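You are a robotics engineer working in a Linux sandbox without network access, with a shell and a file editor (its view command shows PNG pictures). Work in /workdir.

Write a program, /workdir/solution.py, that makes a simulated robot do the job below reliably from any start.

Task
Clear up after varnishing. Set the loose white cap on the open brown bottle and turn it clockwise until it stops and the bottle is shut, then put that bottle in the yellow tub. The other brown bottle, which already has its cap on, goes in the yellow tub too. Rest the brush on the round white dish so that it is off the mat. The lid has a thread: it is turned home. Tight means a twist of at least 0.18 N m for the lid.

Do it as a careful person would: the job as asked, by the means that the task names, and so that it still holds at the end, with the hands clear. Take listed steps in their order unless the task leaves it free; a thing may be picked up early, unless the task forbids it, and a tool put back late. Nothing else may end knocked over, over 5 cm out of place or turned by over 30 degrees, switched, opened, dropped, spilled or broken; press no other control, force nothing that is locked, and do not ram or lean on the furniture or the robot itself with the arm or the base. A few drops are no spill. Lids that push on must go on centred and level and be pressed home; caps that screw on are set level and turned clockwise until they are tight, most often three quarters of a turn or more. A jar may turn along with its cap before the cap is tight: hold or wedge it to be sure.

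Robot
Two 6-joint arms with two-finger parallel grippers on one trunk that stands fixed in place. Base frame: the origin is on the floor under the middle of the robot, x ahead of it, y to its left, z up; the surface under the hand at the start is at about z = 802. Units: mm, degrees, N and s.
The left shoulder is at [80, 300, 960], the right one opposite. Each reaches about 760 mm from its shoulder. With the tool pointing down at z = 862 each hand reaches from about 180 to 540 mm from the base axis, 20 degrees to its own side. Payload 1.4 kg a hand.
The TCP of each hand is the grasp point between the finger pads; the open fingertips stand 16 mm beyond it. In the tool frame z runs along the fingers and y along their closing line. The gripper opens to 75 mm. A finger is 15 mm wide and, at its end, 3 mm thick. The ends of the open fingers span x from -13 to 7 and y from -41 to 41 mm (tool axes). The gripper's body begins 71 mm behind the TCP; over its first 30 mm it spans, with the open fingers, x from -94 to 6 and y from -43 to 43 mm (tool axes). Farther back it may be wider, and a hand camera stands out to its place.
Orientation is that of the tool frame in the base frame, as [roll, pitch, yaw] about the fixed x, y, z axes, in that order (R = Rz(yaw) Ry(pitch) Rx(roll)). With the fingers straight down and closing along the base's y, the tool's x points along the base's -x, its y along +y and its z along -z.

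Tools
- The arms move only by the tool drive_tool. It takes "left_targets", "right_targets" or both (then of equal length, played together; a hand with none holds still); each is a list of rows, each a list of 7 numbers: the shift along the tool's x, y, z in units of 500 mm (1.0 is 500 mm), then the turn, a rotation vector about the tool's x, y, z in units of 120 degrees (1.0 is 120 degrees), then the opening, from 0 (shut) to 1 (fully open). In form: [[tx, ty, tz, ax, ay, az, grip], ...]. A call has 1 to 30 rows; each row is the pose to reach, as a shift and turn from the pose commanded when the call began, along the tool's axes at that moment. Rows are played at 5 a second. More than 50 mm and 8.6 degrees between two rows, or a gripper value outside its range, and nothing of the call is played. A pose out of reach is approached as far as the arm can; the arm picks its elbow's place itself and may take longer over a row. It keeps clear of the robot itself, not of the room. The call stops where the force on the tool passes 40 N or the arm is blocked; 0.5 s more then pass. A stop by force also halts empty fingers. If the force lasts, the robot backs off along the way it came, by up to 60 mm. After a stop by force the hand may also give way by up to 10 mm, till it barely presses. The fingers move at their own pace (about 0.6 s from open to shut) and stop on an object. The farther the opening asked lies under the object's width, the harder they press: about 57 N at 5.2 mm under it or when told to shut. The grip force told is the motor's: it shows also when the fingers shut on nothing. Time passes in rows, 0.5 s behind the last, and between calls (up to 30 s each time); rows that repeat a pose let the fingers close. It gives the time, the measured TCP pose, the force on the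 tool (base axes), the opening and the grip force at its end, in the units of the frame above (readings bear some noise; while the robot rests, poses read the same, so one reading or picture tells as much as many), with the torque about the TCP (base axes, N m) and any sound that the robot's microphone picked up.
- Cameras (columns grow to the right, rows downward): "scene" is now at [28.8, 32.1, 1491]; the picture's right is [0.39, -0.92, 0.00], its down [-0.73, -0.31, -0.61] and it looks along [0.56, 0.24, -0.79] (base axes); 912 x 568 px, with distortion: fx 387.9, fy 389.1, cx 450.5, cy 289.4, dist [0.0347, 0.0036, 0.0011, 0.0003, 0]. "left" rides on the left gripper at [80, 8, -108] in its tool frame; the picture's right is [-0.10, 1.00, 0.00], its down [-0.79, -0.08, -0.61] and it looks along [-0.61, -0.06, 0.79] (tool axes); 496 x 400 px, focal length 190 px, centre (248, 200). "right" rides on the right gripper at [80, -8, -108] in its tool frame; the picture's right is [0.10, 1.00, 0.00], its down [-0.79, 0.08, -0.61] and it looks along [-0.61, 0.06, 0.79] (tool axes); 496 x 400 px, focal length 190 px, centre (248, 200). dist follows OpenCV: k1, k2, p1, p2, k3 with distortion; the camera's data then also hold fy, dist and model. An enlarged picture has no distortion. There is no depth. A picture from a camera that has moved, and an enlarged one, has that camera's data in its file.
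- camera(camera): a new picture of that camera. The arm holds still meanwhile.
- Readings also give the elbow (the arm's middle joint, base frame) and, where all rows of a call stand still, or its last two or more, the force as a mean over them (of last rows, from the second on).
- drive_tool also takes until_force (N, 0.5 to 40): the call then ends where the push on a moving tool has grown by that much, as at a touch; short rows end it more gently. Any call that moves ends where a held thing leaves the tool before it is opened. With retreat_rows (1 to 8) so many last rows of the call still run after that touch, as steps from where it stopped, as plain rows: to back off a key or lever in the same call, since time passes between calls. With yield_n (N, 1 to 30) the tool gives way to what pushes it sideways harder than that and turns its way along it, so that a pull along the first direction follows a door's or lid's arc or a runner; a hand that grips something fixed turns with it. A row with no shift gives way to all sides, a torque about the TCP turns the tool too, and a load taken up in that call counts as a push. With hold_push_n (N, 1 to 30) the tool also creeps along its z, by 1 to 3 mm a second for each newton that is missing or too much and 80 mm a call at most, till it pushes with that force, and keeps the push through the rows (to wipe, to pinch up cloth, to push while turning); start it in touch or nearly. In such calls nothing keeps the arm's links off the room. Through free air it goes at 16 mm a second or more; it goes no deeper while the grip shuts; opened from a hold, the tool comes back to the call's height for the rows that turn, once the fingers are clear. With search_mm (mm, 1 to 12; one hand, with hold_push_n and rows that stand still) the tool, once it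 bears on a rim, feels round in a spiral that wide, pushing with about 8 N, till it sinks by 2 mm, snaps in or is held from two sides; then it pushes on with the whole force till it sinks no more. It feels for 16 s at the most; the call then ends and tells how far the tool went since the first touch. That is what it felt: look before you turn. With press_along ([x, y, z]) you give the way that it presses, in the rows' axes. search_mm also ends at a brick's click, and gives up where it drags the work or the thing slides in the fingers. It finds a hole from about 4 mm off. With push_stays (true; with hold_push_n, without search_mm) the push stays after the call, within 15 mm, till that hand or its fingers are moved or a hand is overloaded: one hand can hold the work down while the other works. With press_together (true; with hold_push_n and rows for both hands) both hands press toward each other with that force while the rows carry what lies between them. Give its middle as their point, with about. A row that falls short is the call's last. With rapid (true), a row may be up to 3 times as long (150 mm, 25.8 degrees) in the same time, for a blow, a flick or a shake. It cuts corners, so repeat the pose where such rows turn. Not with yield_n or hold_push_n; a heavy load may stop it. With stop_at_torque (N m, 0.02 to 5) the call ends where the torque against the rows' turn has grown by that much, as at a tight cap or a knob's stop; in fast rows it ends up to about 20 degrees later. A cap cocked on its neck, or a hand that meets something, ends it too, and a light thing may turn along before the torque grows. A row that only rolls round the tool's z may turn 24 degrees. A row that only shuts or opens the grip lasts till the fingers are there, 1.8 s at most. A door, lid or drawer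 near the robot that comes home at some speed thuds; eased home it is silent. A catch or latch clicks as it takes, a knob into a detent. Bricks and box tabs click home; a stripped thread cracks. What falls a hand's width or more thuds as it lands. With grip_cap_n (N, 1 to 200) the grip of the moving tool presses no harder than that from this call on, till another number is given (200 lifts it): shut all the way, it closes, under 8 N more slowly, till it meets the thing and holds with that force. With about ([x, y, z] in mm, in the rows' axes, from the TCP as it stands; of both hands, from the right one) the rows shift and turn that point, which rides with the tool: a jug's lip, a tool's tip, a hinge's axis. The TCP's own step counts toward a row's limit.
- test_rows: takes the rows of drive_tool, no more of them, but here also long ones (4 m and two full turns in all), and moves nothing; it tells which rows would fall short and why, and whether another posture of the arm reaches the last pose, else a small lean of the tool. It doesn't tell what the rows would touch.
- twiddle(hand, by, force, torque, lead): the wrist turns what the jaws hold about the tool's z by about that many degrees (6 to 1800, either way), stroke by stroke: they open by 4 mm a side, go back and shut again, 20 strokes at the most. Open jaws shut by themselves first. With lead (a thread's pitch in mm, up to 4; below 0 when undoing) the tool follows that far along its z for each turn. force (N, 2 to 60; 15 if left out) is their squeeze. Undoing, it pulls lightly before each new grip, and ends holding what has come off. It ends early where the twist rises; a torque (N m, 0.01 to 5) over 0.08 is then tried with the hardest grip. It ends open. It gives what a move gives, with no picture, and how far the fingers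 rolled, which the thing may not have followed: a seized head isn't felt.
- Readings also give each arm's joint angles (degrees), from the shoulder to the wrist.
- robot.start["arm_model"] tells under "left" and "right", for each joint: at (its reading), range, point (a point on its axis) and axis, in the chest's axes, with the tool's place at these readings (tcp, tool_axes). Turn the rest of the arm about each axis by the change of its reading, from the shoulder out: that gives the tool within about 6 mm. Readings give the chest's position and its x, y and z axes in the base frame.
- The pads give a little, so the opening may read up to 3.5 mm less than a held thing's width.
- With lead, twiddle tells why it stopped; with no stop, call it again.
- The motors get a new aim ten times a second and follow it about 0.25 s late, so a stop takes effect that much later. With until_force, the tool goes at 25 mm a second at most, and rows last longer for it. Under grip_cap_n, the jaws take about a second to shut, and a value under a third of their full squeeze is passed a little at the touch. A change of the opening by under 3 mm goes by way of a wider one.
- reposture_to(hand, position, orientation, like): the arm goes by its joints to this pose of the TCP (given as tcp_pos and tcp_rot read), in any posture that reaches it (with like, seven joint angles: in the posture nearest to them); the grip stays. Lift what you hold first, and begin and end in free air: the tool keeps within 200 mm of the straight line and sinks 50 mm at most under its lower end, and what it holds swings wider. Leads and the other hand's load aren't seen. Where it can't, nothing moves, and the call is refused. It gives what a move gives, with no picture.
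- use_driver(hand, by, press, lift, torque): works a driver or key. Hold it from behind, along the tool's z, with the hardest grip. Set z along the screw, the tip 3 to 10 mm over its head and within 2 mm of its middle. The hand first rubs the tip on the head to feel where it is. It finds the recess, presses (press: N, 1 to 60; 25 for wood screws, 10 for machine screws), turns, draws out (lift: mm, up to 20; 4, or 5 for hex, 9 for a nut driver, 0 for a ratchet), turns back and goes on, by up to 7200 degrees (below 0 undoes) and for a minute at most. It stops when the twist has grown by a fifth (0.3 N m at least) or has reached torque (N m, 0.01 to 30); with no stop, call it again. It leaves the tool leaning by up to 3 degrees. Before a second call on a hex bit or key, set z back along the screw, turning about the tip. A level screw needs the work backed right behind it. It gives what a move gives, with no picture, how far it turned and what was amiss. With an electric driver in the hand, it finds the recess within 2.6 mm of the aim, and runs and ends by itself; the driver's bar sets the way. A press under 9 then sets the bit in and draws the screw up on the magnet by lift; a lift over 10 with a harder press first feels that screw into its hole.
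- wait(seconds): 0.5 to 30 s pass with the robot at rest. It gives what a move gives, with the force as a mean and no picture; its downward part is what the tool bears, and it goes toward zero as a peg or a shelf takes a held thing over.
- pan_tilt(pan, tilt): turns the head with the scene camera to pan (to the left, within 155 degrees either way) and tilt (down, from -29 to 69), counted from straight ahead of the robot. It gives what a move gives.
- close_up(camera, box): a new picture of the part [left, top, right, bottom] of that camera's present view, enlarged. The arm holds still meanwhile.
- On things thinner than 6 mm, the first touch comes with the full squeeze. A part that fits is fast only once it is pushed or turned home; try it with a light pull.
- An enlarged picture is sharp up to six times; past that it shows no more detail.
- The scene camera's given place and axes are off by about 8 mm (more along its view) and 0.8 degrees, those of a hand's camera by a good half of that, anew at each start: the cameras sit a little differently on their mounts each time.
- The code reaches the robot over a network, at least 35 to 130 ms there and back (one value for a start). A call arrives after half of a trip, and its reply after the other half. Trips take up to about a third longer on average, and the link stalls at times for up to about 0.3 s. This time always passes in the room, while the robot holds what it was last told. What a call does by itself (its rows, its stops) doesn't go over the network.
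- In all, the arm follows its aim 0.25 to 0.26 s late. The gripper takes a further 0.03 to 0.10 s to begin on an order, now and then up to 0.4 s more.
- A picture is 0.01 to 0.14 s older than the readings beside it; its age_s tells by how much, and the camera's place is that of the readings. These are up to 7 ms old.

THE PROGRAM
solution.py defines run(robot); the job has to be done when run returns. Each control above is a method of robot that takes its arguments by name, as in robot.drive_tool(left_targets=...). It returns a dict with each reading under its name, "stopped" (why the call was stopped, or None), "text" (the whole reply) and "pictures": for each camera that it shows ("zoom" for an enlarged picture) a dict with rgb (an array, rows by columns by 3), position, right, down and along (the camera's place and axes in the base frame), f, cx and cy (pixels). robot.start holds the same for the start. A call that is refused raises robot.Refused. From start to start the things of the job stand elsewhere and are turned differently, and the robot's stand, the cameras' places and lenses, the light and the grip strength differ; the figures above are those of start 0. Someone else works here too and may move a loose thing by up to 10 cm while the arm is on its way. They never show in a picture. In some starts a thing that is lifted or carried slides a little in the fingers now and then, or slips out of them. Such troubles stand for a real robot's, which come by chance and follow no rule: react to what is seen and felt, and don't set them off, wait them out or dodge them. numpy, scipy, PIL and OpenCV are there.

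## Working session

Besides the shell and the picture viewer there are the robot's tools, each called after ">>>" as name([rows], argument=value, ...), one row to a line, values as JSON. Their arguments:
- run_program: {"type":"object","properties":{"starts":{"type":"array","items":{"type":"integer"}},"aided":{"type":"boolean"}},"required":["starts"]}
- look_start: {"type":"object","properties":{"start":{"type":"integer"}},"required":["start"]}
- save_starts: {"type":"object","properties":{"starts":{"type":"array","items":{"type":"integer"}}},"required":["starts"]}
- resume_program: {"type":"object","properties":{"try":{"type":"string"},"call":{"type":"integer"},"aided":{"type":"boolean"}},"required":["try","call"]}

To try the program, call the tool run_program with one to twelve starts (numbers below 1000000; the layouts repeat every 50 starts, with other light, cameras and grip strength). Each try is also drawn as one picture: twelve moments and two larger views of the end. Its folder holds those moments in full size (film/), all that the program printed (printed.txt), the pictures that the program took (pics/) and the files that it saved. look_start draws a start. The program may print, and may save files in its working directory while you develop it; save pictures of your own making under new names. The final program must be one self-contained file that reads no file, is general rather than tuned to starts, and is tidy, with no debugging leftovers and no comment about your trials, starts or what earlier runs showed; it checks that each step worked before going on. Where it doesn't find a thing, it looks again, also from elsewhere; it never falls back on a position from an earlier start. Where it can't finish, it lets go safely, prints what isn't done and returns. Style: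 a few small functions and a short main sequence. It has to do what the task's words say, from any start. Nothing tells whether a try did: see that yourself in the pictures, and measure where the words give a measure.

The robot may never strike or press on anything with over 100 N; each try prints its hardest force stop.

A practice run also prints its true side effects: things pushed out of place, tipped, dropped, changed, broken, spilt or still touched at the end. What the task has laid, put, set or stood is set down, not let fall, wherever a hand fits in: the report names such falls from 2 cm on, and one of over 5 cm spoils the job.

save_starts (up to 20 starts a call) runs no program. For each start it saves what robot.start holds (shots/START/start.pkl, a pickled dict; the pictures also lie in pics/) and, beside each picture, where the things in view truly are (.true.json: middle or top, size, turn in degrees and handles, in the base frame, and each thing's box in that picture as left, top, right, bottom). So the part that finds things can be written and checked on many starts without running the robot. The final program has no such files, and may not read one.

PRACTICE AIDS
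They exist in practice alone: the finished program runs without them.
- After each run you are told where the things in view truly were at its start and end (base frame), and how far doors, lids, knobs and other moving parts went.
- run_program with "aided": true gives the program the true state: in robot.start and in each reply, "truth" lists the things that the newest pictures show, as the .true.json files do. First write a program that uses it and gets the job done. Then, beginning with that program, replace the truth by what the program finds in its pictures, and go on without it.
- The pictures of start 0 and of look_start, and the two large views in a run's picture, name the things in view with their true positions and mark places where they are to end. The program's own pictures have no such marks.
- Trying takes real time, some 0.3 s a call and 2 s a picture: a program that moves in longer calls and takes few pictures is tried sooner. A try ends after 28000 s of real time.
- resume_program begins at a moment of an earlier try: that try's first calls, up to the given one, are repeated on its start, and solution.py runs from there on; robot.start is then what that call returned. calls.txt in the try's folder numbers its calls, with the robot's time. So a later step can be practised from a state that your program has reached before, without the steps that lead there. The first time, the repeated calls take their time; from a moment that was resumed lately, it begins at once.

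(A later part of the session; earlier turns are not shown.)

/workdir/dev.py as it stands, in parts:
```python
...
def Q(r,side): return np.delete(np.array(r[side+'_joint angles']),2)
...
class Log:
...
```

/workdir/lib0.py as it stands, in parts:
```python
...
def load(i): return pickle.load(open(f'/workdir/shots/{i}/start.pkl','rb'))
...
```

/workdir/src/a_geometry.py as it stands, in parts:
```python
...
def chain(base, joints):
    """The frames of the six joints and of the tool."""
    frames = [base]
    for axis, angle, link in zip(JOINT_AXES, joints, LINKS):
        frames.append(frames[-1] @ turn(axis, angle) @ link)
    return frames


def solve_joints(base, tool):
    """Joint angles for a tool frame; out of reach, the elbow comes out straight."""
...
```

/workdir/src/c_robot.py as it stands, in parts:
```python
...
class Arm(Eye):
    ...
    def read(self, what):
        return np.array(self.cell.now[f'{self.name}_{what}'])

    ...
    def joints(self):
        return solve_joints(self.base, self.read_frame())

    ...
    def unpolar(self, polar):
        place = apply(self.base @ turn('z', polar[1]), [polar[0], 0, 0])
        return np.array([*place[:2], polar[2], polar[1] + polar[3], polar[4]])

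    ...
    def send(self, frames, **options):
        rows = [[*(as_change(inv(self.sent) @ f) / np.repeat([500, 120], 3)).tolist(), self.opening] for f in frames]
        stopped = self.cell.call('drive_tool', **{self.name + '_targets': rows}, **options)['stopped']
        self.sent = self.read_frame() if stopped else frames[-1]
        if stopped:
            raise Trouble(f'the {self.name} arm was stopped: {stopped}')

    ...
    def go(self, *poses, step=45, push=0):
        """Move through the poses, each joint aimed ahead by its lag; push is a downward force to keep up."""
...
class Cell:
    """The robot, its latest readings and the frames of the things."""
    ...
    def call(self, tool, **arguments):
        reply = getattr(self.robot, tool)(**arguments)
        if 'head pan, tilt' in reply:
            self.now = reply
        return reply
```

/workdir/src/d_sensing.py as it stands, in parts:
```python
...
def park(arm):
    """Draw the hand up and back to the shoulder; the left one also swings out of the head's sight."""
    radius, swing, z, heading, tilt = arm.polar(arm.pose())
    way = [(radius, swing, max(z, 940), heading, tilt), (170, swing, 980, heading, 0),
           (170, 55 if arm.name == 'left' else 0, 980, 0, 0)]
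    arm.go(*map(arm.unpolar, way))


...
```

```bash
cd /workdir && for f in exp/*.py off.py dev.py build.sh t16.py; do echo "### $f"; cat $f; done
```

```text
### exp/e1.py
def run(robot):
    robot = dev.Log(robot)
    cell = Cell(robot)
    for arm in cell.arms:
        cell.call('reposture_to', hand=arm.name, position=arm.read('tcp_pos').tolist(), orientation=arm.read('tcp_rot').tolist())
        park(arm)
        show(arm, 'parked')
    cell.call('pan_tilt', pan=0, tilt=56)
    view = cell.head.look()
    survey(cell, view)
    print({k: v[:2, 3] for k, v in cell.things.items()})
    arm = cell.arms[0]
    calibrate(cell, arm)
    print(cell.belief['right'], np.sqrt(np.diag(cell.belief.cov))[cell.belief.slots['right']])
    print({k: v[:2, 3] for k, v in cell.things.items()})
    for name, z in (('open bottle', 76), ('cap', 5.5)):
        f = cell.things[name]
        heading = bearing(f[:2, 3] - arm.base[:2, 3])
        goal = pinch(f[:3, 3] + [0, 0, z], heading, 0)
        arm.go(up(goal, 130), up(goal, 40))
        view = arm.look()
        g = spot(view, name, f, 20)
        close = arm.zoom(view, skin(name, g))
        h = spot(close, name, g, 5)
        print(name, f[:3, 3], g[:3, 3], h[:3, 3], quality(close, name, h))
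        cell.things[name] = h
        if name != 'cap':
            arm.go(up(goal, 70))
    goal = pinch(h[:3, 3] + [0, 0, 6], heading, 0)
    arm.grip(45)
    arm.go(up(goal, 15), step=15); show(arm, 'near')
    arm.settle(up(goal, 12)); show(arm, 'settled')
    arm.go(goal, step=8); show(arm, 'down')
    arm.settle(goal); show(arm, 'settled'); print(goal)
    arm.look()
    arm.grip(0); show(arm, 'gripped')
    arm.go(up(goal, 30), up(goal, 110), step=20); show(arm, 'lifted')
    truth(cell, 'right'); truth(cell, 'right', [206, 135, 289, 202])
    b = cell.things['open bottle']
    over = pinch(b[:3, 3] + [0, 0, 76 + 6 + 12], bearing(b[:2, 3] - arm.base[:2, 3]) + 40, 0)
    arm.go(up(over, 15), step=25); arm.settle(over); show(arm, 'over'); print(over)
    truth(cell, 'right'); truth(cell, 'right', [186, 110, 310, 210])
    v = cell.head.look()
    cell.head.zoom(v, skin('open bottle', b), 3)
    save_state(cell, 'over')
### exp/e2.py
def tr(cell):
    r = cell.call('close_up', camera='right', box=[186, 110, 310, 210])
    out = ''
    for t in r.get('truth', []):
        if t['name'] in ('lid', 'varnish bottle') and t['centre'][1] < -80:
            out += f"  | {t['name'][:4]} {t['centre']} yaw {t['yaw']} tilt {t['tilt']} z {t['foot_top_z']}"
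    print('    ', out)


def push(arm, poses, force, step=15):
    aims = arm.aims(poses)
    return arm.play([a + arm.give(a, [0, 0, -force]) for a in aims], step)


def run(robot):
    robot = dev.Log(robot)
    cell = Cell(robot)
    load_state(cell, '/workdir/runs/008_start35/over.pkl')
    arm = cell.arms[0]
    arm.lags = np.array([-FRICTION, FRICTION])
    p = np.array([417.3, -143.0, 903, 120, 0])
    arm.go(p); show(arm, 'turned'); tr(cell)
    for z in (896, 892, 889, 886, 883, 880):
        p[2] = z
        arm.go(p, step=5); show(arm, f'z{z}')
    tr(cell)
    p[2] = arm.pose()[2]
    for f in (5, 10, 15):
        push(arm, [p], f); show(arm, f'f{f}')
    tr(cell)
    for h in range(95, -85, -25):
        p[3] = h; p[2] = arm.pose()[2]
        push(arm, [p], 12); show(arm, f'h{h}'); tr(cell)
    save_state(cell, 'turned')
### exp/e3.py
def run(robot):
    robot = dev.Log(robot)
    cell = Cell(robot)
    load_state(cell, '/workdir/runs/009_start35/turned.pkl')
    arm = cell.arms[0]
    def at(h, z):
        return np.array([417.0 + 2 * np.cos(np.radians(h)), -143.2 + 2 * np.sin(np.radians(h)), z, h, 0])
    for k in range(2):
        p = arm.pose()
        push(arm, [p], 0); show(arm, 'eased')
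        arm.grip(42)
        z = p[2] + 1
        arm.go(*[at(h, z + 2) for h in (-60, 0, 60, 120)]); arm.go(at(120, z), step=5); show(arm, 'back')
        arm.grip(0); show(arm, 'shut'); tr(cell)
        push(arm, [arm.pose()], 25); show(arm, 'pressed')
        for h in range(95, -85, -25):
            push(arm, [at(h, arm.pose()[2])], 25); show(arm, f'h{h}'); tr(cell)
    push(arm, [arm.pose()], 0); arm.grip(45); arm.go(up(arm.pose(), 60))
    save_state(cell, 'turned')
### exp/e4.py
def run(robot):
    robot = dev.Log(robot)
    cell = Cell(robot)
    for arm in cell.arms:
        cell.call('reposture_to', hand=arm.name, position=arm.read('tcp_pos').tolist(), orientation=arm.read('tcp_rot').tolist())
        park(arm)
    arm = cell.arms[0]
    for polar in ((400, 20, 930, 0, 10), (480, 30, 930, 40, 20), (550, 15, 920, 0, 35), (330, 35, 930, 50, 20), (700, 20, 940, 0, 65), (500, 20, 930, 0, 25)):
        p = arm.unpolar(polar)
        arm.go(up(p, 25)); show(arm, 'hover'); print(p)
        arm.settle(p, 0.3)
        for k in (1, 2):
            arm.go(up(p, -5 * k), step=3); print('   down', arm.pose() - up(p, -5 * k))
        print(arm.friction, arm.bias)
    arm.grip(26)
    arm.go([420, -60, 1130, 60, 90])
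    left = cell.arms[1]
    left.go(inward(left, (170, 8, 1000, 0, 0)))
    left.grip(75)
    left.go([330, 90, 1150, -50, 60])
    v = left.look()
    left.zoom(v, apply(arm.frame(), [[-60, 0, -90], [20, 0, 30], [100, 0, -130]]), 1.3)
    left.zoom(v, apply(arm.frame(), [[-20, 0, -20], [10, 0, 20]]), 2)
    cell.call('pan_tilt', pan=-10, tilt=40)
    v = cell.head.look()
    cell.head.zoom(v, apply(arm.frame(), [[-90, 0, -190], [20, 0, 30], [100, 0, -130]]), 1.3)
    for h in (10,):
        park(left)
        arm.go([420, -100, 1130, 60, 20])
        v = cell.head.look()
        cell.head.zoom(v, apply(arm.frame(), [[-90, 0, -190], [20, 0, 30], [100, 0, -130]]), 1.3)
### exp/head.py
import sys, pickle, time
sys.path.insert(0, '/workdir')
import dev
np.set_printoptions(precision=2, suppress=True, linewidth=220)


def save_state(cell, name):
    pickle.dump((cell.belief.__dict__, cell.things, [(a.sent, a.opening, a.friction, a.bias, a.slack) for a in cell.arms]), open(name + '.pkl', 'wb'))
    print('STATE', name, 'after call', cell.robot.n)


def load_state(cell, path):
    b, cell.things, arms = pickle.load(open(path, 'rb'))
    cell.belief.__dict__.update(b)
    for a, x in zip(cell.arms, arms):
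        a.sent, a.opening, a.friction, a.bias, a.slack = x


def show(arm, tag=''):
    q = arm.joints()
    print(f"{tag:10s} t{arm.cell.now['clock']:.1f} pose", arm.pose(), 'lag', solve_joints(arm.base, arm.sent) - q, 'F', arm.read('wrist_force'), 'M', arm.read('wrist_torque'),
          'gap', arm.read('finger_gap'), arm.cell.now['stopped'] or '', [l for l in arm.cell.now['text'].split('\n') if not l.startswith(('left', 'right', 'chest', 'head', 'clock'))] or '')


def truth(cell, camera='scene', box=None):
    r = cell.call('close_up', camera=camera, box=box) if box else cell.call('camera', camera=camera)
    for t in r.get('truth', []):
        if t['name'] in ('lid', 'varnish bottle'):
            print('    ', t['name'], t['size'], t['centre'], 'yaw', t['yaw'], 'tilt', t['tilt'], t['foot_top_z'], {k: v for k, v in t.items() if k not in ('name', 'size', 'centre', 'yaw', 'tilt', 'foot_top_z', 'box')} or '')
    return r


def pinch(point, heading, tilt, depth=12.0):
    pose = np.array([*point[:3], heading, tilt], float)
    pose[:3] -= tool_frame(pose)[:3, 2] * depth
    return pose


def up(pose, z):
    return pose + np.array([0, 0, z, 0, 0])


def tr(cell, side='right'):
    r = cell.call('close_up', camera=side, box=[186, 110, 310, 210])
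    out = ''
    for t in r.get('truth', []):
        if t['name'] in ('lid', 'varnish bottle') and t['centre'][1] < -80:
            out += f"  | {t['name'][:4]} {t['centre']} yaw {t['yaw']} tilt {t['tilt']} z {t['foot_top_z']}"
    print('    ', out)


### off.py
import glob
for f in sorted(glob.glob('/workdir/src/*.py')): exec(open(f).read())
import dev,time,pickle,sys
np.set_printoptions(precision=2,suppress=True,linewidth=220)
NM={'tub':'tub','open':'open bottle','shut':'other bottle','dish':'dish','brush':'brush','cap':'cap'}
class Fake:
    def __init__(s,start): s.start=start
def draw(view,items,scale=1):
    im=np.clip(view.image[...,::-1]*60,0,255).astype(np.uint8).copy()
    if scale!=1: im=cv2.resize(im,None,fx=scale,fy=scale)
    S=lambda p:np.round(((p+.5)*scale-.5)*16).astype(np.int32)
    for name,frame in items:
        for _,_,px in outlines(view,name,frame): cv2.polylines(im,[S(px)],True,(0,255,0),1,cv2.LINE_AA,4)
        for e in find_edges(view,name,frame,1.5)[0]: cv2.circle(im,tuple(S(e[5:])),24,(0,0,255),-1,cv2.LINE_AA,4)
    return im
def masks(view):
    return (np.dstack([view.masks['white'],view.masks['white']*.8+view.masks['yellow'],view.masks['brown']+view.masks['yellow']]).clip(0,1)*255).astype(np.uint8)
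class Plain:
    def true_frame(s,g): return g
class Replay:
    """Gives a run's logged replies in order."""
    class Refused(Exception): pass
    def __init__(s,d,n=0):
        s.L=dev.readlog(d); s.pm=dev.picmap(d); s.start=s.L[n][3]; s.n=n; s.tag=None
    def __getattr__(s,name):
        def f(**kw):
            s.n+=1; n,nm,k,r,tag=s.L[s.n]
            if nm!=name: raise SystemExit(f'replay left at call {n}: {name} instead of {nm}')
            r=dict(r)
            if r['pictures']: r['pictures']={c:dev.loadpic(s.pm[n]) for c in r['pictures']}
            return r
        return f
### dev.py
import numpy as np, cv2, pickle, json, time
from scipy.spatial.transform import Rotation as Rot
def Rx(a): return Rot.from_euler('x',a,degrees=True).as_matrix()
def Ry(a): return Rot.from_euler('y',a,degrees=True).as_matrix()
def Rz(a): return Rot.from_euler('z',a,degrees=True).as_matrix()
DOWN=np.diag([-1.,1,-1])
SG={'left':-1,'right':1}
UP,FORE,BEND,WR=264.0,252.2,13.75,73.9
OFF=np.array([44.,0,166.4])
def fk(side,q):
    s=SG[side]; q1,q2,q4,q5,q6,q7=q
    A=Rz(s*q1); z=np.array([0,0,1.])
    W=np.array([60,-300*s,960.])+A@(np.array([20,0,0])+UP*Ry(q2)@z+FORE*Ry(q2+q4-BEND)@z+WR*Ry(q2+q4+q5)@z)
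    R=A@Ry(q2+q4+q5-180)@Rx(-s*(q6-90))@Rz(-s*q7)@DOWN
    return W+R@OFF,R
def ik(side,p,R):
    s=SG[side]; W=p-R@OFF-[60,-300*s,960.]
    a=np.degrees(np.arctan2(W[1],W[0]))
    b,c,d=Rot.from_matrix(Rz(-a)@R@DOWN).as_euler('YXZ',degrees=True)
    r=np.hypot(W[0],W[1])-20+WR*np.sin(np.radians(b)); h=W[2]+WR*np.cos(np.radians(b))
    D=np.hypot(r,h)
    e=np.arccos(np.clip((D*D-UP**2-FORE**2)/(2*UP*FORE),-1,1))
    q2=np.degrees(np.arctan2(r,h)-np.arctan2(FORE*np.sin(e),UP+FORE*np.cos(e)))
    q4=np.degrees(e)+BEND
    return np.array([s*a,q2,q4,b+180-q2-q4,90-s*c,-s*d]),D
def tool(az,tilt=0): return Rz(az)@Ry(-tilt)@DOWN
def Q(r,side): return np.delete(np.array(r[side+'_joint angles']),2)
def pose(r,side): return np.array(r[side+'_tcp_pos']),Rot.from_euler('xyz',r[side+'_tcp_rot'],degrees=True).as_matrix()
def names(tr):
    T={}
    for th in tr:
        n=th['name']
        if n=='varnish bottle': n='open' if th['size'][2]>70 else 'shut'
        if n=='lid': n='cap' if 'cap' not in T and th['centre'][2]<830 else 'lid2'
        T[{'yellow parts tub':'tub','glue brush':'brush','glue dish':'dish'}.get(n,n)]=th
    return T
def proj(p,X):
    X=np.atleast_2d(X)-p['position']
    x=X@p['right']/(X@p['along']); y=X@p['down']/(X@p['along'])
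    if 'dist' in p:
        k1,k2,p1,p2,k3=p['dist']; r2=x*x+y*y; g=1+k1*r2+k2*r2**2+k3*r2**3
        x,y=x*g+2*p1*x*y+p2*(r2+2*x*x), y*g+p1*(r2+2*y*y)+2*p2*x*y
    return np.c_[p['cx']+p['f']*x,p['cy']+p.get('fy',p['f'])*y]
def loadpic(path):
    p=json.load(open(path+'.json'))
    for k in ('position','right','down','along'): p[k]=np.array(p[k])
    p['rgb']=cv2.cvtColor(cv2.imread(path+'.png'),cv2.COLOR_BGR2RGB)
    return p
class Log:
    def __init__(s,robot):
        s.r=robot; s.start=robot.start; s.Refused=robot.Refused; s.n=0; s.f=open('log.pkl','wb'); s.last=robot.start; s.tag=None
        s.put('start',{},robot.start)
    def put(s,name,kw,r):
        r=dict(r); r['pictures']={k:{a:b for a,b in v.items() if a!='rgb'} for k,v in r.get('pictures',{}).items()}
        pickle.dump((s.n,name,kw,r,s.tag),s.f); s.f.flush()
    def __getattr__(s,name):
        def f(**kw):
            s.n+=1; r=getattr(s.r,name)(**kw); s.put(name,kw,r)
            if 'left_tcp_pos' in r: s.last=r
            return r
        return f
def readlog(d):
    out=[]; f=open(d+'/log.pkl','rb')
    while True:
        try: out.append(pickle.load(f))
        except EOFError: return out
class Arm:
    def __init__(s,robot,side):
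        s.robot,s.side=robot,side; s.cmd=pose(robot.start,side); s.grip=1.0
    def read(s): return pose(s.robot.last,s.side)
    def to(s,p,R=None,grip=None,step=40,hold=0,**kw):
        p0,R0=s.cmd; R=R0 if R is None else R; p=np.array(p,float)
        if grip is not None: s.grip=grip
        w=Rot.from_matrix(R0.T@R).as_rotvec(degrees=True); d=R0.T@(p-p0)
        n=int(max(1,np.ceil(np.linalg.norm(d)/step),np.ceil(np.linalg.norm(w)/8)))
        rows=[[*(d*k/n/500),*(w*k/n/120),s.grip] for k in range(1,n+1)]
        rows=[[float(x) for x in r] for r in rows+[rows[-1]]*hold]
        r=s.robot.drive_tool(**{s.side+'_targets':rows},**kw)
        s.cmd=(p,R); return r
LIM=np.array([[-148,173],[-88,118],[2,175],[-88,88],[2,178],[-118,118]])
def okq(side,p,R,m=4,Dmax=505):
    q,D=ik(side,np.array(p,float),R)
    return D<Dmax and np.all(q>LIM[:,0]+m) and np.all(q<LIM[:,1]-m)
def nomcam(side,p,R):
    s=-SG[side]
    al=np.array([-0.61,-0.06*s,0.79]); ri=np.array([-0.10*s,1,0]); al/=np.linalg.norm(al); ri-=al*(al@ri); ri/=np.linalg.norm(ri)
    return dict(position=p+R@[80,8*s,-108],right=R@ri,down=R@np.cross(al,ri),along=R@al,f=189.6,cx=248,cy=200)
def jto(a,q1,grip=None,**kw):
    p0,R0=a.cmd; q0,_=ik(a.side,p0,R0)
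    if grip is not None: a.grip=grip
    n=1
    while True:
        P=[fk(a.side,q0+(q1-q0)*k/n) for k in range(n+1)]
        if all(np.linalg.norm(A[0]-B[0])<42 and Rot.from_matrix(A[1].T@B[1]).magnitude()<np.radians(8) for A,B in zip(P,P[1:])): break
        n+=1
    P=P[1:]
    while P:
        p0,R0=a.cmd
        rows=[[*map(float,R0.T@(p-p0)/500),*map(float,Rot.from_matrix(R0.T@R).as_rotvec(degrees=True)/120),a.grip] for p,R in P[:20]]
        r=a.robot.drive_tool(**{a.side+'_targets':rows},**kw); a.cmd=P[:20][-1]; P=P[20:]
    return r
def picmap(d):
    import glob
    fs=[f[:-4] for f in sorted(glob.glob(d+'/pics/*.png'),key=lambda f:int(f.split('/')[-1].split('_')[0])) if not f.split('/')[-1].startswith('000_')]
    ns=[n for n,name,kw,r,tag in readlog(d) if r['pictures'] and n>0]
    return dict(zip(ns,fs))
### build.sh
#!/bin/bash
# build.sh [dev tail file]
cd /workdir
python3 - "$@" <<'P'
import glob,sys
parts=[open(f).read().rstrip('\n') for f in sorted(glob.glob('src/*.py'))]
parts+=[open(f).read().rstrip('\n') for f in sys.argv[1:]]
open('solution.py','w').write('\n\n\n'.join(parts)+'\n')
P
python3 -c "import ast;ast.parse(open('/workdir/solution.py').read())" && wc -l solution.py
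### t16.py
exec(open('off.py').read())
def rf(p,r):
    f=shift(*p); f[:3,:3]=Rotation.from_euler('xyz',r,degrees=True).as_matrix(); return f
base=shift(60,-300,960); cmd=None; pq=None
for n,name,kw,r,tag in dev.readlog(sys.argv[1]):
    if name=='reposture_to' and kw['hand']=='right': cmd=rf(kw['position'],kw['orientation'])
    elif name=='drive_tool' and 'right_targets' in kw:
        row=np.array(kw['right_targets'][-1]); cmd=cmd@nudge(np.r_[row[:3]*500,row[3:6]*120])
    else: continue
    fr=rf(r['right_tcp_pos'],r['right_tcp_rot']); q=solve_joints(base,fr); qc=solve_joints(base,cmd)
    if pq is not None and n>int(sys.argv[2]): print(n,len(kw['right_targets']),'dq',q-pq,'lag',qc-q,'pos',fr[:3,3], 'qerr',(dev.Q(r,'right')-q)[1:4]-[0,13.75,-13.75])
    pq=q
```

View /workdir/start0/pics/000_scene.png

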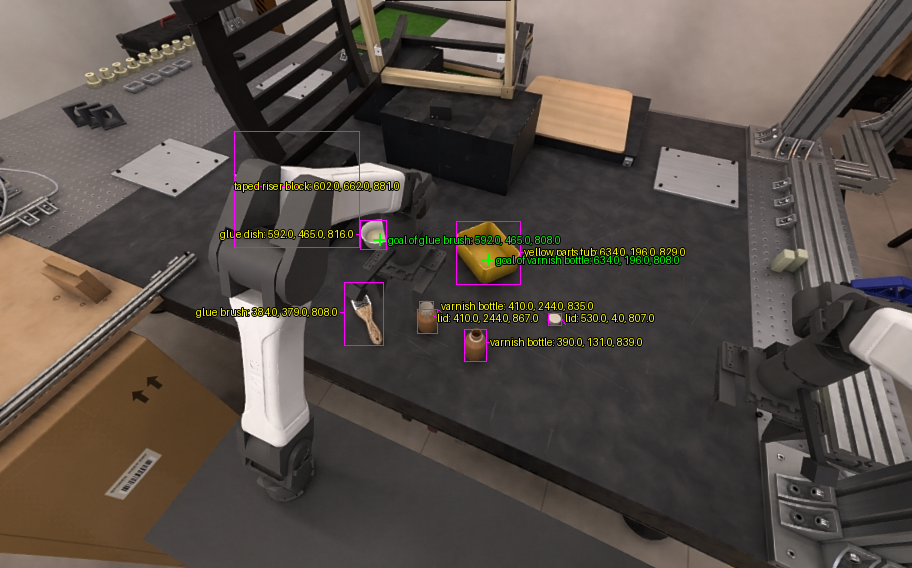

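```bash
cd /workdir && ls runs runs/011_start7 runs/011_start7/pics runs/010_start35 v | head -120; cat runs/011_start7/printed.txt | head -80; python3 t16.py runs/011_start7 0 | head -70
```

```text
runs:
003_start0
004_start2
005_start19
005_start2
005_start7
006_start14
006_start19
006_start2
006_start20
006_start34
006_start7
007_start35
008_start35
009_start35
010_start35
011_start7

runs/010_start35:
calls.txt
film
film.png
log.pkl
pics
printed.txt
solution.py
turned.pkl

runs/011_start7:
calls.txt
film
film.png
log.pkl
pics
printed.txt
solution.py

runs/011_start7/pics:
000_left.json
000_left.png
000_right.json
000_right.png
000_scene.json
000_scene.png
095_left.json
095_left.png
096_zoom.json
096_zoom.png
097_zoom.json
097_zoom.png
099_scene.json
099_scene.png
100_zoom.json
100_zoom.png
105_scene.json
105_scene.png
106_zoom.json
106_zoom.png

v:
m.png
m2.png
obs.pkl
t.png
tips.png
tips2.png
views.pkl
views2.pkl
hover      t14.7 pose [ 435.4  -163.11  954.22   20.05    9.76] lag [ 0.29  0.6  -0.45  0.18  0.14 -0.24] F [-5.2 -2.1 -2.5] M [ 0.03  0.   -0.01] gap 75.3  
[ 435.88 -163.19  930.     20.     10.  ]
   miss [-1.09 -0.89 -0.38 -0.1  -0.15] left [ 0.07  0.16 -0.34  0.03 -0.01 -0.03] slack [ 0.35 -0.2   1.   -1.    1.    0.71]
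   miss [-0.28 -0.39  0.91 -0.1  -0.05] left [ 0.04  0.06  0.11 -0.22 -0.01 -0.06] slack [-1.   -1.    1.   -1.    0.45  1.  ]
   miss [ 0.9   0.3  -0.2   0.12  0.25] left [ 0.04  0.03 -0.08  0.31  0.13  0.14] slack [-1.   -0.44  1.   -1.    0.02  1.  ]
   miss [ 0.21  0.2  -2.18 -0.2  -0.14] left [-0.01 -0.25 -0.12  0.22 -0.04 -0.21] slack [-1.    0.95  1.   -1.    1.    1.  ]
   down [ 0.09 -0.2   1.41 -0.12 -0.05]
   down [-0.15  0.48  1.32  0.38 -0.05]
[0.18 0.6  0.31 0.18 0.16 0.26] [ 0.05  0.   -0.15  0.12  0.03 -0.06]
hover      t39.5 pose [476.4  -61.25 955.46  69.99  20.07] lag [ 0.39  0.71 -0.56  0.36 -0.12 -0.15] F [0.6 0.1 0.4] M [-0.02  0.02 -0.06] gap 75.3  
[475.69 -60.   930.    70.    20.  ]
   miss [ 0.09  0.11 -1.49  0.06 -0.24] left [-0.04 -0.34  0.28 -0.19 -0.07  0.05] slack [ 1.   -1.    1.   -1.    0.66  1.  ]
   miss [-1.4  -0.28 -0.38  0.2  -0.34] left [-0.08 -0.09  0.12 -0.33 -0.04  0.14] slack [-1. -1.  1. -1.  1.  1.]
   miss [-1.54 -0.2   0.39  0.09  0.16] left [-0.05  0.66 -0.5   0.33  0.05  0.03] slack [-1.   -1.    1.   -1.   -0.21  1.  ]
   miss [ 0.51 -0.17  0.22 -0.   -0.24] left [ 0.04 -0.53  0.5  -0.33 -0.    0.04] slack [-1. -1.  1. -1.  1.  1.]
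   down [-0.07  0.28 -1.1  -0.04 -0.04]
   down [-0.12  0.85 -1.61 -0.07 -0.04]
[0.2  0.73 0.49 0.41 0.11 0.38] [ 0.01 -0.1  -0.01 -0.06 -0.    0.04]
hover      t64.6 pose [ 592.38 -157.44  946.91   15.02   35.53] lag [-0.13  0.89 -0.72  0.01  0.29  0.39] F [-5.7 -1.7 -1. ] M [-0.03  0.04  0.07] gap 75.3  
[ 591.26 -157.65  920.     15.     35.  ]
   miss [-0.4   0.55 -3.53 -0.03 -0.17] left [ 0.   -0.17 -0.46  0.33  0.18 -0.16] slack [ 0.31  1.    1.   -1.    1.    0.44]
   miss [ 0.61 -0.25  0.04  0.1   0.13] left [ 0.06 -0.01 -0.03  0.17  0.09  0.13] slack [-1.   -0.87  1.   -1.    1.    1.  ]
   miss [-0.68 -0.54  0.76 -0.03 -0.17] left [ 0.12  0.06  0.14 -0.33  0.18 -0.07] slack [-1.  1.  1. -1.  1.  1.]
   miss [ 1.22  0.05  0.04 -0.    0.13] left [ 0.03 -0.19  0.29  0.04  0.02  0.02] slack [-1.  1.  1. -1.  1.  1.]
   down [-1.23 -0.56 -1.22 -0.2  -0.27]
   down [-2.57 -0.48 -2.39 -0.06 -0.46]
[0.11 0.6  0.46 0.32 0.32 0.39] [ 0.08 -0.21 -0.03  0.01  0.17  0.01]
hover      t91.8 pose [ 327.71 -110.89  954.99   85.03   20.08] lag [ 0.02 -0.31 -0.13  0.44 -0.09 -0.55] F [ 0.4 -1.3 -1.7] M [ 0.05 -0.04  0.01] gap 75.3  
[ 330.32 -110.72  930.     85.     20.  ]
   miss [ 0.04 -0.86  1.05  0.29 -0.31] left [-0.09  0.15  0.09 -0.27 -0.18  0.3 ] slack [-1.    1.    1.   -1.    0.43 -1.  ]
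   miss [ 0.23  0.24 -0.45  0.16  0.09] left [-0.01  0.03 -0.15  0.23  0.03  0.15] slack [-1.    1.    1.   -1.   -0.58  1.  ]
   miss [ 0.53 -0.66  0.45 -0.07 -0.11] left [ 0.03  0.09 -0.    0.01 -0.18  0.  ] slack [-1.  1.  1. -1.  1.  1.]
   miss [-0.86  0.34 -1.43  0.1  -0.01] left [-0.06 -0.13 -0.17  0.09  0.15  0.01] slack [-1.   1.   1.  -1.  -0.6  1. ]
   down [-0.58 -0.27 -0.51 -0.34 -0.32]
   down [ 0.68 -0.68 -0.31  0.16 -0.11]
[0.17 0.66 0.36 0.29 0.16 0.32] [ 0.03 -0.16 -0.11  0.03  0.1   0.17]
hover      t122.0 pose [718.09 -58.86 971.46  20.06  65.67] lag [-0.24  0.74  0.02  0.26  0.29  0.34] F [-9.6 -3.6 -2. ] M [ 0.03 -0.07  0.05] gap 75.3  
[717.78 -60.59 940.    20.    65.  ]
   miss [-1.22 -0.78 -3.39 -0.1  -0.33] left [ 0.01  0.2  -0.5   0.33 -0.08 -0.04] slack [-1.    1.    1.   -1.   -0.23 -1.  ]
   miss [-0.48 -0.17  0.4  -0.27 -0.23] left [-0.01 -0.01  0.28 -0.33 -0.13 -0.33] slack [-1. -1.  1. -1.  1.  1.]
   miss [-0.72 -0.08 -4.69 -0.1  -0.23] left [-0.04 -0.02 -0.5   0.33 -0.13 -0.06] slack [-1.  1.  1. -1.  1.  1.]
   miss [-0.18  0.43 -1.21  0.1  -0.03] left [-0.02 -0.04 -0.17  0.18  0.07  0.03] slack [-1.  1.  1. -1.  1.  1.]
   down [-0.12 -0.18 -0.4   0.1  -0.13]
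   down [-0.14  0.81  0.9   0.1  -0.13]
[0.2  0.73 0.17 0.11 0.09 0.18] [ 0.01 -0.12 -0.42  0.21  0.01  0.03]
hover      t149.4 pose [ 529.95 -128.61  958.25   19.79   25.55] lag [-0.17 -0.31 -0.87  0.62  0.17 -0.05] F [8.7 4.  1.5] M [-0.01  0.02 -0.05] gap 75.3  
[ 529.85 -128.99  930.     20.     25.  ]
   miss [0.3  0.11 3.74 0.14 0.25] left [ 0.04  0.19  0.48 -0.33  0.16  0.13] slack [-0.81  1.    1.   -1.   -1.   -1.  ]
   miss [-0.71 -0.5   1.46 -0.    0.05] left [ 0.03  0.29 -0.16 -0.08  0.01  0.02] slack [-1. -1.  1. -1.  1.  1.]
   miss [ 0.59 -0.09 -0.83 -0.   -0.15] left [ 0.04 -0.32  0.37 -0.21  0.02  0.03] slack [-1. -1.  1. -1.  1.  1.]
   miss [-0.22 -0.2   1.44 -0.2   0.25] left [-0.    0.36 -0.33  0.22 -0.09 -0.18] slack [-1.   -0.87  1.   -1.    1.    1.  ]
   down [ 0.44  0.08 -0.94 -0.2   0.05]
   down [ 0.8   0.07 -0.84 -0.2   0.05]
[0.15 0.68 0.33 0.29 0.06 0.11] [ 0.05  0.06 -0.29  0.07  0.04  0.04]
2 14 dq [  0.55 -39.43  22.02  17.51   0.31   0.65] lag [-0.07 -0.73  0.66  0.25  0.08 -0.04] pos [ 232.4 -299.2  982.5] qerr [ 0.05 -0.09  0.04]
5 14 dq [ 19.64  42.29 -43.49  -8.6   -0.42  -0.46] lag [ 0.29  0.6  -0.45  0.18  0.14 -0.24] pos [ 437.9 -162.2  956.4] qerr [-0.05  0.1  -0.06]
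6 13 dq [ 0.02 -0.24  5.95 -5.81  0.32  0.12] lag [ 0.14  0.01  0.16 -0.3   0.17  0.2 ] pos [ 437.5 -163.1  931.8] qerr [-0.01 -0.05  0.06]
7 5 dq [ 0.32  0.29 -1.52  1.32  0.01 -0.47] lag [ 0.3   0.59 -0.54  0.36 -0.25 -0.37] pos [ 437.8 -161.   936.5] qerr [-0.   -0.04  0.04]
8 8 dq [-0.3  -0.19  1.06 -1.07 -0.01  0.5 ] lag [-0.15 -0.62  0.34 -0.53  0.07  0.25] pos [ 438.3 -162.6  933.1] qerr [-0.01 -0.    0.01]
9 5 dq [ 0.34  0.03 -1.    0.97  0.03 -0.35] lag [ 0.25 -0.67 -0.61  0.48 -0.31 -0.5 ] pos [ 437.9 -160.6  937.3] qerr [-0.04  0.1  -0.16]
10 9 dq [-0.34  0.    1.2  -1.51 -0.17  0.16] lag [-0.11 -0.21  0.24 -0.18  0.13  0.4 ] pos [ 439.5 -161.9  932. ] qerr [-0.05  0.1  -0.06]
11 5 dq [ 0.36 -0.07 -1.3   1.68 -0.04 -0.23] lag [ 0.22 -0.59 -0.51  0.28  0.1  -0.44] pos [ 437.4 -160.   938.2] qerr [-0.07  0.1  -0.03]
12 11 dq [-0.31  0.34  1.34 -1.59  0.21  0.58] lag [-0.13  0.51  0.13 -0.01  0.18  0.17] pos [ 438.8 -162.   930. ] qerr [-0.02  0.06 -0.04]
13 8 dq [-0.   -0.14  0.53 -0.49  0.08 -0.1 ] lag [-0.14 -0.62  0.51 -0.44 -0.06 -0.42] pos [ 438.7 -162.4  928.6] qerr [ 0.02  0.03 -0.05]
14 12 dq [ 0.12  0.1   1.   -1.11 -0.07 -0.38] lag [-0.14  0.38  0.49 -0.42 -0.18 -0.04] pos [ 438.5 -161.7  923.5] qerr [ 0.01  0.03 -0.05]
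15 16 dq [  8.49  13.34 -29.04  10.21 -13.09 -39.36] lag [ 0.39  0.71 -0.56  0.36 -0.12 -0.15] pos [478.7 -60.  958. ] qerr [-0.03 -0.03  0.05]
16 14 dq [ 0.2  -0.57  7.1  -6.21  0.09  0.12] lag [ 0.19 -0.94  0.43 -0.25  0.06  0.26] pos [478.3 -58.5 931.1] qerr [-0.05  0.07 -0.04]
17 5 dq [ 0.36 -0.37 -1.4   1.26 -0.05 -0.48] lag [ 0.09 -0.61 -0.57  0.51 -0.3  -0.3 ] pos [477.2 -55.8 940.3] qerr [-0.08  0.17 -0.11]
18 13 dq [-0.32  0.12  1.55 -1.01  0.02  0.39] lag [-0.2  -0.96  0.5  -0.66  0.09  0.39] pos [476.8 -58.9 932.2] qerr [-0.11  0.21 -0.1 ]
19 6 dq [ 0.35  0.21 -1.74  1.28 -0.02 -0.36] lag [ 0.07  0.56 -0.39  0.28 -0.29 -0.34] pos [476.6 -55.8 938.4] qerr [-0.12  0.26 -0.17]
20 10 dq [-0.38 -0.97  2.93 -2.29 -0.07  0.47] lag [-0.24 -0.28 -0.59  0.09  0.01  0.39] pos [476.7 -58.8 933. ] qerr [-0.05  0.03 -0.08]
21 5 dq [ 0.16  1.06 -3.46  2.52 -0.16 -0.82] lag [ 0.29  0.4   0.19  0.02 -0.04 -0.  ] pos [478.3 -56.4 940.2] qerr [-0.01  0.09 -0.1 ]
22 9 dq [-0.25  0.13  1.41 -1.17  0.21  0.8 ] lag [-0.19 -0.94  1.07 -1.    0.11  0.42] pos [478.7 -58.8 932.8] qerr [-0.04  0.08 -0.03]
23 8 dq [ 0.06 -0.49  2.31 -2.05 -0.03  0.11] lag [-0.04 -0.96  0.45 -0.41 -0.08  0.35] pos [478.2 -58.3 926.5] qerr [-0.05 -0.02  0.02]
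24 7 dq [ 0.09 -0.07  1.38 -1.39  0.1   0.1 ] lag [-0.2  -0.94  0.3  -0.19 -0.11 -0.29] pos [478.2 -57.7 921. ] qerr [ 0.02 -0.    0.02]
25 18 dq [-13.95  -0.46  -0.8  -19.21  12.78  39.32] lag [-0.13  0.89 -0.72  0.01  0.29  0.39] pos [ 595.9 -156.5  950.9] qerr [-0.02  0.1  -0.08]
26 16 dq [ 0.06  0.48  5.82 -5.6  -0.01  0.13] lag [ 0.07  0.46  0.02 -0.03  0.3   0.04] pos [ 594.6 -156.1  920.4] qerr [ 0.   -0.03  0.03]
27 7 dq [ 0.26 -0.17 -1.95  2.11 -0.07 -0.52] lag [ 0.19 -0.89 -0.2  -0.03 -0.19 -0.47] pos [ 593.8 -153.9  930.2] qerr [-0.03  0.02 -0.09]
28 8 dq [-0.32  0.01  1.52 -1.83  0.16  0.23] lag [-0.13 -0.75  0.09 -0.05  0.35  0.46] pos [ 595.6 -156.9  924. ] qerr [ 0.06 -0.1   0.04]
29 5 dq [ 0.25 -0.18 -0.76  1.24 -0.34 -0.61] lag [ 0.25 -0.74 -0.95  0.54 -0.03 -0.1 ] pos [ 593.3 -154.5  928.1] qerr [-0.07  0.16 -0.1 ]
30 12 dq [-0.31  0.11  0.59 -0.7   0.18  0.81] lag [-0.03  0.55  0.24 -0.45  0.58  0.36] pos [ 594.3 -157.2  924.7] qerr [-0.08  0.07 -0.1 ]
31 5 dq [ 0.34 -0.12 -1.3   1.13 -0.11 -0.69] lag [ 0.21  0.39 -0.25  0.15 -0.12 -0.21] pos [ 594.4 -154.   931.9] qerr [ 0.05  0.08 -0.02]
32 9 dq [-0.25  0.37  1.16 -1.54  0.34  0.6 ] lag [-0.02  0.35  0.5  -0.31  0.49  0.4 ] pos [ 596.2 -156.6  924. ] qerr [ 0.07 -0.09  0.11]
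33 7 dq [ 0.03 -0.17  1.55 -0.98  0.13  0.19] lag [ 0.04 -0.75  0.16 -0.37  0.37  0.24] pos [ 593.8 -157.2  917.7] qerr [-0.06  0.06 -0.  ]
34 14 dq [ 0.06  0.01  1.32 -1.13  0.02 -0.11] lag [-0.02  0.56 -0.22 -0.3  -0.29 -0.42] pos [ 592.5 -157.1  911.5] qerr [0.04 0.04 0.02]
35 22 dq [ 17.98 -35.29  34.81  22.66 -15.87 -50.27] lag [ 0.02 -0.31 -0.13  0.44 -0.09 -0.55] pos [ 330.3 -109.2  957.5] qerr [ 0.02  0.03 -0.04]
36 16 dq [-0.08  1.11  4.21 -5.25  0.45 -0.48] lag [-0.12  0.54  0.52 -0.58 -0.08 -0.07] pos [ 333.1 -109.8  933.5] qerr [ 0.01  0.02 -0.08]
37 6 dq [ 0.22 -0.15 -1.05  1.36 -0.39 -0.21] lag [ 0.17 -0.7  -0.56  0.24 -0.29 -0.14] pos [ 331.5 -108.1  938.8] qerr [-0.04 -0.03 -0.04]
38 11 dq [-0.3   0.28  1.29 -1.86 -0.02  0.37] lag [-0.11  0.54  0.36 -0.3  -0.04  0.52] pos [ 333.3 -108.7  932. ] qerr [-0.02 -0.02 -0.09]
39 6 dq [ 0.36 -0.42 -1.18  1.64 -0.03 -0.14] lag [ 0.11 -0.55 -0.65  0.44 -0.22 -0.38] pos [ 331.4 -107.4  939.2] qerr [ 0.    0.06 -0.03]
40 11 dq [-0.4   0.36  1.03 -1.42  0.29  0.29] lag [-0.08  0.63  0.38 -0.33  0.17  0.49] pos [ 333.6 -109.6  932.9] qerr [ 0.05  0.03 -0.01]
41 6 dq [ 0.38 -0.49 -1.12  1.74 -0.23 -0.14] lag [ 0.13 -0.43 -0.57  0.11 -0.26 -0.53] pos [ 330.7 -108.1  940.2] qerr [ 0.04 -0.15  0.05]
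42 11 dq [-0.3   0.72  1.28 -1.82 -0.15  0.14] lag [-0.14  0.47  0.22 -0.25  0.08  0.5 ] pos [ 332.2 -108.6  931. ] qerr [ 0.02 -0.03  0.07]
43 15 dq [ 0.05  0.2   0.7  -0.9   0.4   0.42] lag [-0.24  0.38  0.3  -0.4  -0.04 -0.16] pos [ 332.5 -109.2  926.9] qerr [-0.08  0.07 -0.03]
44 14 dq [-0.2   0.17  0.94 -1.27 -0.14 -0.7 ] lag [-0.05  0.45  0.25 -0.25 -0.16  0.14] pos [ 333.8 -109.6  922.1] qerr [ 0.04 -0.07  0.05]
45 24 dq [-12.67  51.5  -68.95 -36.23  15.54  50.84] lag [-0.24  0.74  0.02  0.26  0.29  0.34] pos [720.7 -57.9 978. ] qerr [ 0.04 -0.12  0.07]
46 23 dq [-0.12 -0.07  7.27 -6.19  0.11 -0.12] lag [-0.12  0.7  -0.63  0.09 -0.02 -0.19] pos [719.5 -60.3 943.1] qerr [ 0.11 -0.18  0.07]
47 5 dq [ 0.28  0.45 -3.04  1.89 -0.35 -0.33] lag [ 0.11  0.34  0.47  0.05 -0.39 -0.15] pos [720.8 -55.3 955.2] qerr [-0.03  0.16 -0.13]
48 12 dq [-0.27 -0.24  1.87 -1.03  0.39  0.66] lag [-0.13 -0.85  0.17 -0.51  0.11  0.13] pos [720.2 -59.7 946.9] qerr [0.01 0.09 0.  ]
49 5 dq [ 0.28 -0.2  -1.36  0.97 -0.77 -0.69] lag [ 0.1  -0.73 -0.06  0.15  0.   -0.09] pos [719.4 -54.5 956.7] qerr [-0.08  0.15 -0.06]
50 14 dq [-0.25  0.22  2.49 -2.11  0.77  0.38] lag [-0.17  0.64 -0.73  0.37  0.01  0.18] pos [720.  -59.6 941.8] qerr [-0.   -0.04  0.04]
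51 7 dq [ 0.25 -0.38 -2.23  1.71 -0.51 -0.18] lag [ 0.09 -0.44 -0.37  0.51 -0.26 -0.28] pos [719.9 -54.9 958. ] qerr [-0.02 -0.01  0.03]
52 13 dq [-0.27  0.4   1.55 -1.26  0.31  0.09] lag [-0.19  0.6  -0.36  0.18  0.11  0.22] pos [720.5 -59.1 945.3] qerr [-0.02  0.03 -0.01]
53 6 dq [-0.06  0.12  0.65 -0.67 -0.06 -0.02] lag [-0.15  0.55 -0.13 -0.1   0.22  0.27] pos [720.6 -59.7 941.1] qerr [-0.04 -0.02  0.06]
54 7 dq [ 0.09  0.22  0.43 -0.64  0.09  0.04] lag [-0.1   0.46  0.33 -0.47  0.14  0.23] pos [720.6 -58.7 937.4] qerr [-0.06  0.06 -0.1 ]
55 14 dq [ -0.07 -21.58  11.14  50.14  -0.03   0.28] lag [-0.17 -0.31 -0.87  0.62  0.17 -0.05] pos [ 533.  -127.5  961.4] qerr [-0.08  0.22 -0.14]
56 19 dq [-0.03 -0.07  5.62 -5.25 -0.09 -0.39] lag [-0.1   0.79  0.23 -0.32  0.08 -0.02] pos [ 533.4 -127.7  936.9] qerr [-0.01  0.1  -0.09]
57 5 dq [ 0.22  0.57 -1.66  1.29  0.02 -0.16] lag [ 0.3   0.4   0.1   0.03 -0.08 -0.23] pos [ 533.8 -125.7  939.8] qerr [-0.08  0.16 -0.18]
58 10 dq [-0.2  -0.68  2.31 -1.63  0.13  0.27] lag [-0.13 -0.57 -0.03 -0.24  0.13  0.23] pos [ 532.4 -128.3  934.6] qerr [-0.01 -0.04  0.05]
59 5 dq [ 0.28  0.63 -2.25  1.52 -0.14 -0.29] lag [ 0.22  0.42  0.05  0.15 -0.07 -0.21] pos [ 533.8 -125.   940. ] qerr [-0.03  0.    0.03]
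60 9 dq [-0.28 -0.02  1.71 -1.39  0.14  0.28] lag [-0.1  -0.95  0.38 -0.43  0.15  0.25] pos [ 533.7 -127.9  932.3] qerr [-0.11  0.19 -0.18]
61 5 dq [ 0.36 -0.32 -1.05  1.17 -0.   -0.21] lag [ 0.14 -0.85 -0.64  0.38 -0.21 -0.29] pos [ 532.2 -125.2  939.5] qerr [-0.09  0.15 -0.05]
62 8 dq [-0.33 -0.36  1.76 -1.6   0.11  0.42] lag [-0.1  -0.42 -0.03 -0.17  0.06  0.07] pos [ 532.9 -128.   934.6] qerr [-0.03  0.19 -0.05]
63 14 dq [ 0.    0.44  0.91 -1.14  0.    0.  ] lag [-0.11  0.68 -0.08  0.02 -0.09 -0.26] pos [ 533.6 -127.7  927.2] qerr [ 0.03  0.08 -0.01]
64 4 dq [-0.02  0.13  0.9  -1.03 -0.01 -0.01] lag [-0.09  0.1   0.1  -0.07 -0.1  -0.24] pos [ 534.  -127.7  922.3] qerr [-0.1   0.18 -0.18]
65 2 dq [-0.01 -0.06  0.13 -0.17 -0.   -0.01] lag [-0.08  0.16 -0.02  0.1  -0.1  -0.24] pos [ 534.2 -127.7  922.3] qerr [-0.04  0.06 -0.02]
66 23 dq [ -0.97 -49.89  57.36 -72.49 -40.77  -0.42] lag [-0.01 -0.58  0.77 -1.27 -0.22  0.41] pos [ 422.5  -60.5 1139. ] qerr [-0.05  0.1  -0.03]
78 21 dq [   8.75   50.   -102.56  101.12   29.82  -30.26] lag [ 0.34  2.38 -4.29  9.    0.5  -0.07] pos [ 502.6  -56.3 1134.1] qerr [ 0.05 -0.04  0.05]
```

```bash
cd /workdir && cat > exp/e5.py <<'E'
def run(robot):
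    robot = dev.Log(robot)
    cell = Cell(robot)
    for arm in cell.arms:
        cell.call('reposture_to', hand=arm.name, position=arm.read('tcp_pos').tolist(), orientation=arm.read('tcp_rot').tolist())
        park(arm)
    arm = cell.arms[0]
    arm.go(arm.unpolar((500, 20, 960, 0, 25)))
    out = []
    for j in (2, 1, 3, 0):
        aim = solve_joints(arm.base, arm.sent)
        for d in [0.1] * 30 + [-0.1] * 30:
            aim = aim.copy(); aim[j] += d
            arm.send([chain(arm.base, aim)[-1]])
            out.append((j, aim, arm.joints(), dev.Q(cell.now, 'right'), arm.read('wrist_force')))
    pickle.dump(out, open('steps.pkl', 'wb'))
E
./build.sh exp/head.py exp/e5.py
```

```text
746 solution.py
```

>>> run_program(starts=[7])

```text
start 7: the program ran to its end; ended at 210 s after 245 calls; force stops 0; side effects: none; picture: runs/012_start7/film.png
truly, at the start (base frame, mm): varnish bottle middle [448.0, -33.0, 839.0], turned 72.0 degrees; yellow parts tub middle [657.0, 57.0, 829.0], turned 9.0 degrees; varnish bottle middle [449.0, 30.0, 835.0], turned -90.0 degrees; glue brush middle [355.0, 203.0, 808.0], turned -111.0 degrees; glue dish middle [697.0, 232.0, 816.0], turned -149.0 degrees; lid middle [569.0, -210.0, 807.0], turned -90.0 degrees; long spacer block middle [570.0, -486.0, 825.0], turned -90.0 degrees; lid middle [449.0, 30.0, 867.0], turned -90.0 degrees; taped riser block middle [602.0, 612.0, 881.0], turned -90.0 degrees; short stop block middle [585.0, 688.0, 980.0], turned -110.0 degrees
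truly, at the end (base frame, mm): varnish bottle middle [448.0, -33.0, 839.0], turned 72.0 degrees; yellow parts tub middle [657.0, 57.0, 829.0], turned 9.0 degrees; varnish bottle middle [449.0, 30.0, 835.0], turned -90.0 degrees; glue brush middle [355.0, 203.0, 808.0], turned -111.0 degrees; glue dish middle [697.0, 232.0, 816.0], turned -149.0 degrees; lid middle [569.0, -210.0, 807.0], turned -90.0 degrees; lid middle [449.0, 30.0, 867.0], turned -90.0 degrees
```

```bash
cd /workdir && cat > t17.py <<'E'
import pickle,numpy as np,matplotlib
matplotlib.use('Agg'); import matplotlib.pyplot as plt
o=pickle.load(open('runs/012_start7/steps.pkl','rb'))
fig,ax=plt.subplots(4,2,figsize=(14,12))
for i,j in enumerate((2,1,3,0)):
    A=np.array([x[1] for x in o if x[0]==j]); Q=np.array([x[2] for x in o if x[0]==j])
    ax[i,0].plot(A[:,j],Q[:,j],'.-'); ax[i,0].plot(A[:,j],A[:,j],'k:'); ax[i,0].set_title(f'joint {j}')
    ax[i,1].plot(A-Q,'.-'); ax[i,1].legend(range(6)); ax[i,1].grid()
plt.tight_layout(); plt.savefig('v/t.png',dpi=80)
E
python3 t17.py
```

```text
Traceback (most recent call last):
  File "/workdir/t17.py", line 1, in <module>
    import pickle,numpy as np,matplotlib
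ModuleNotFoundError: No module named 'matplotlib'
```

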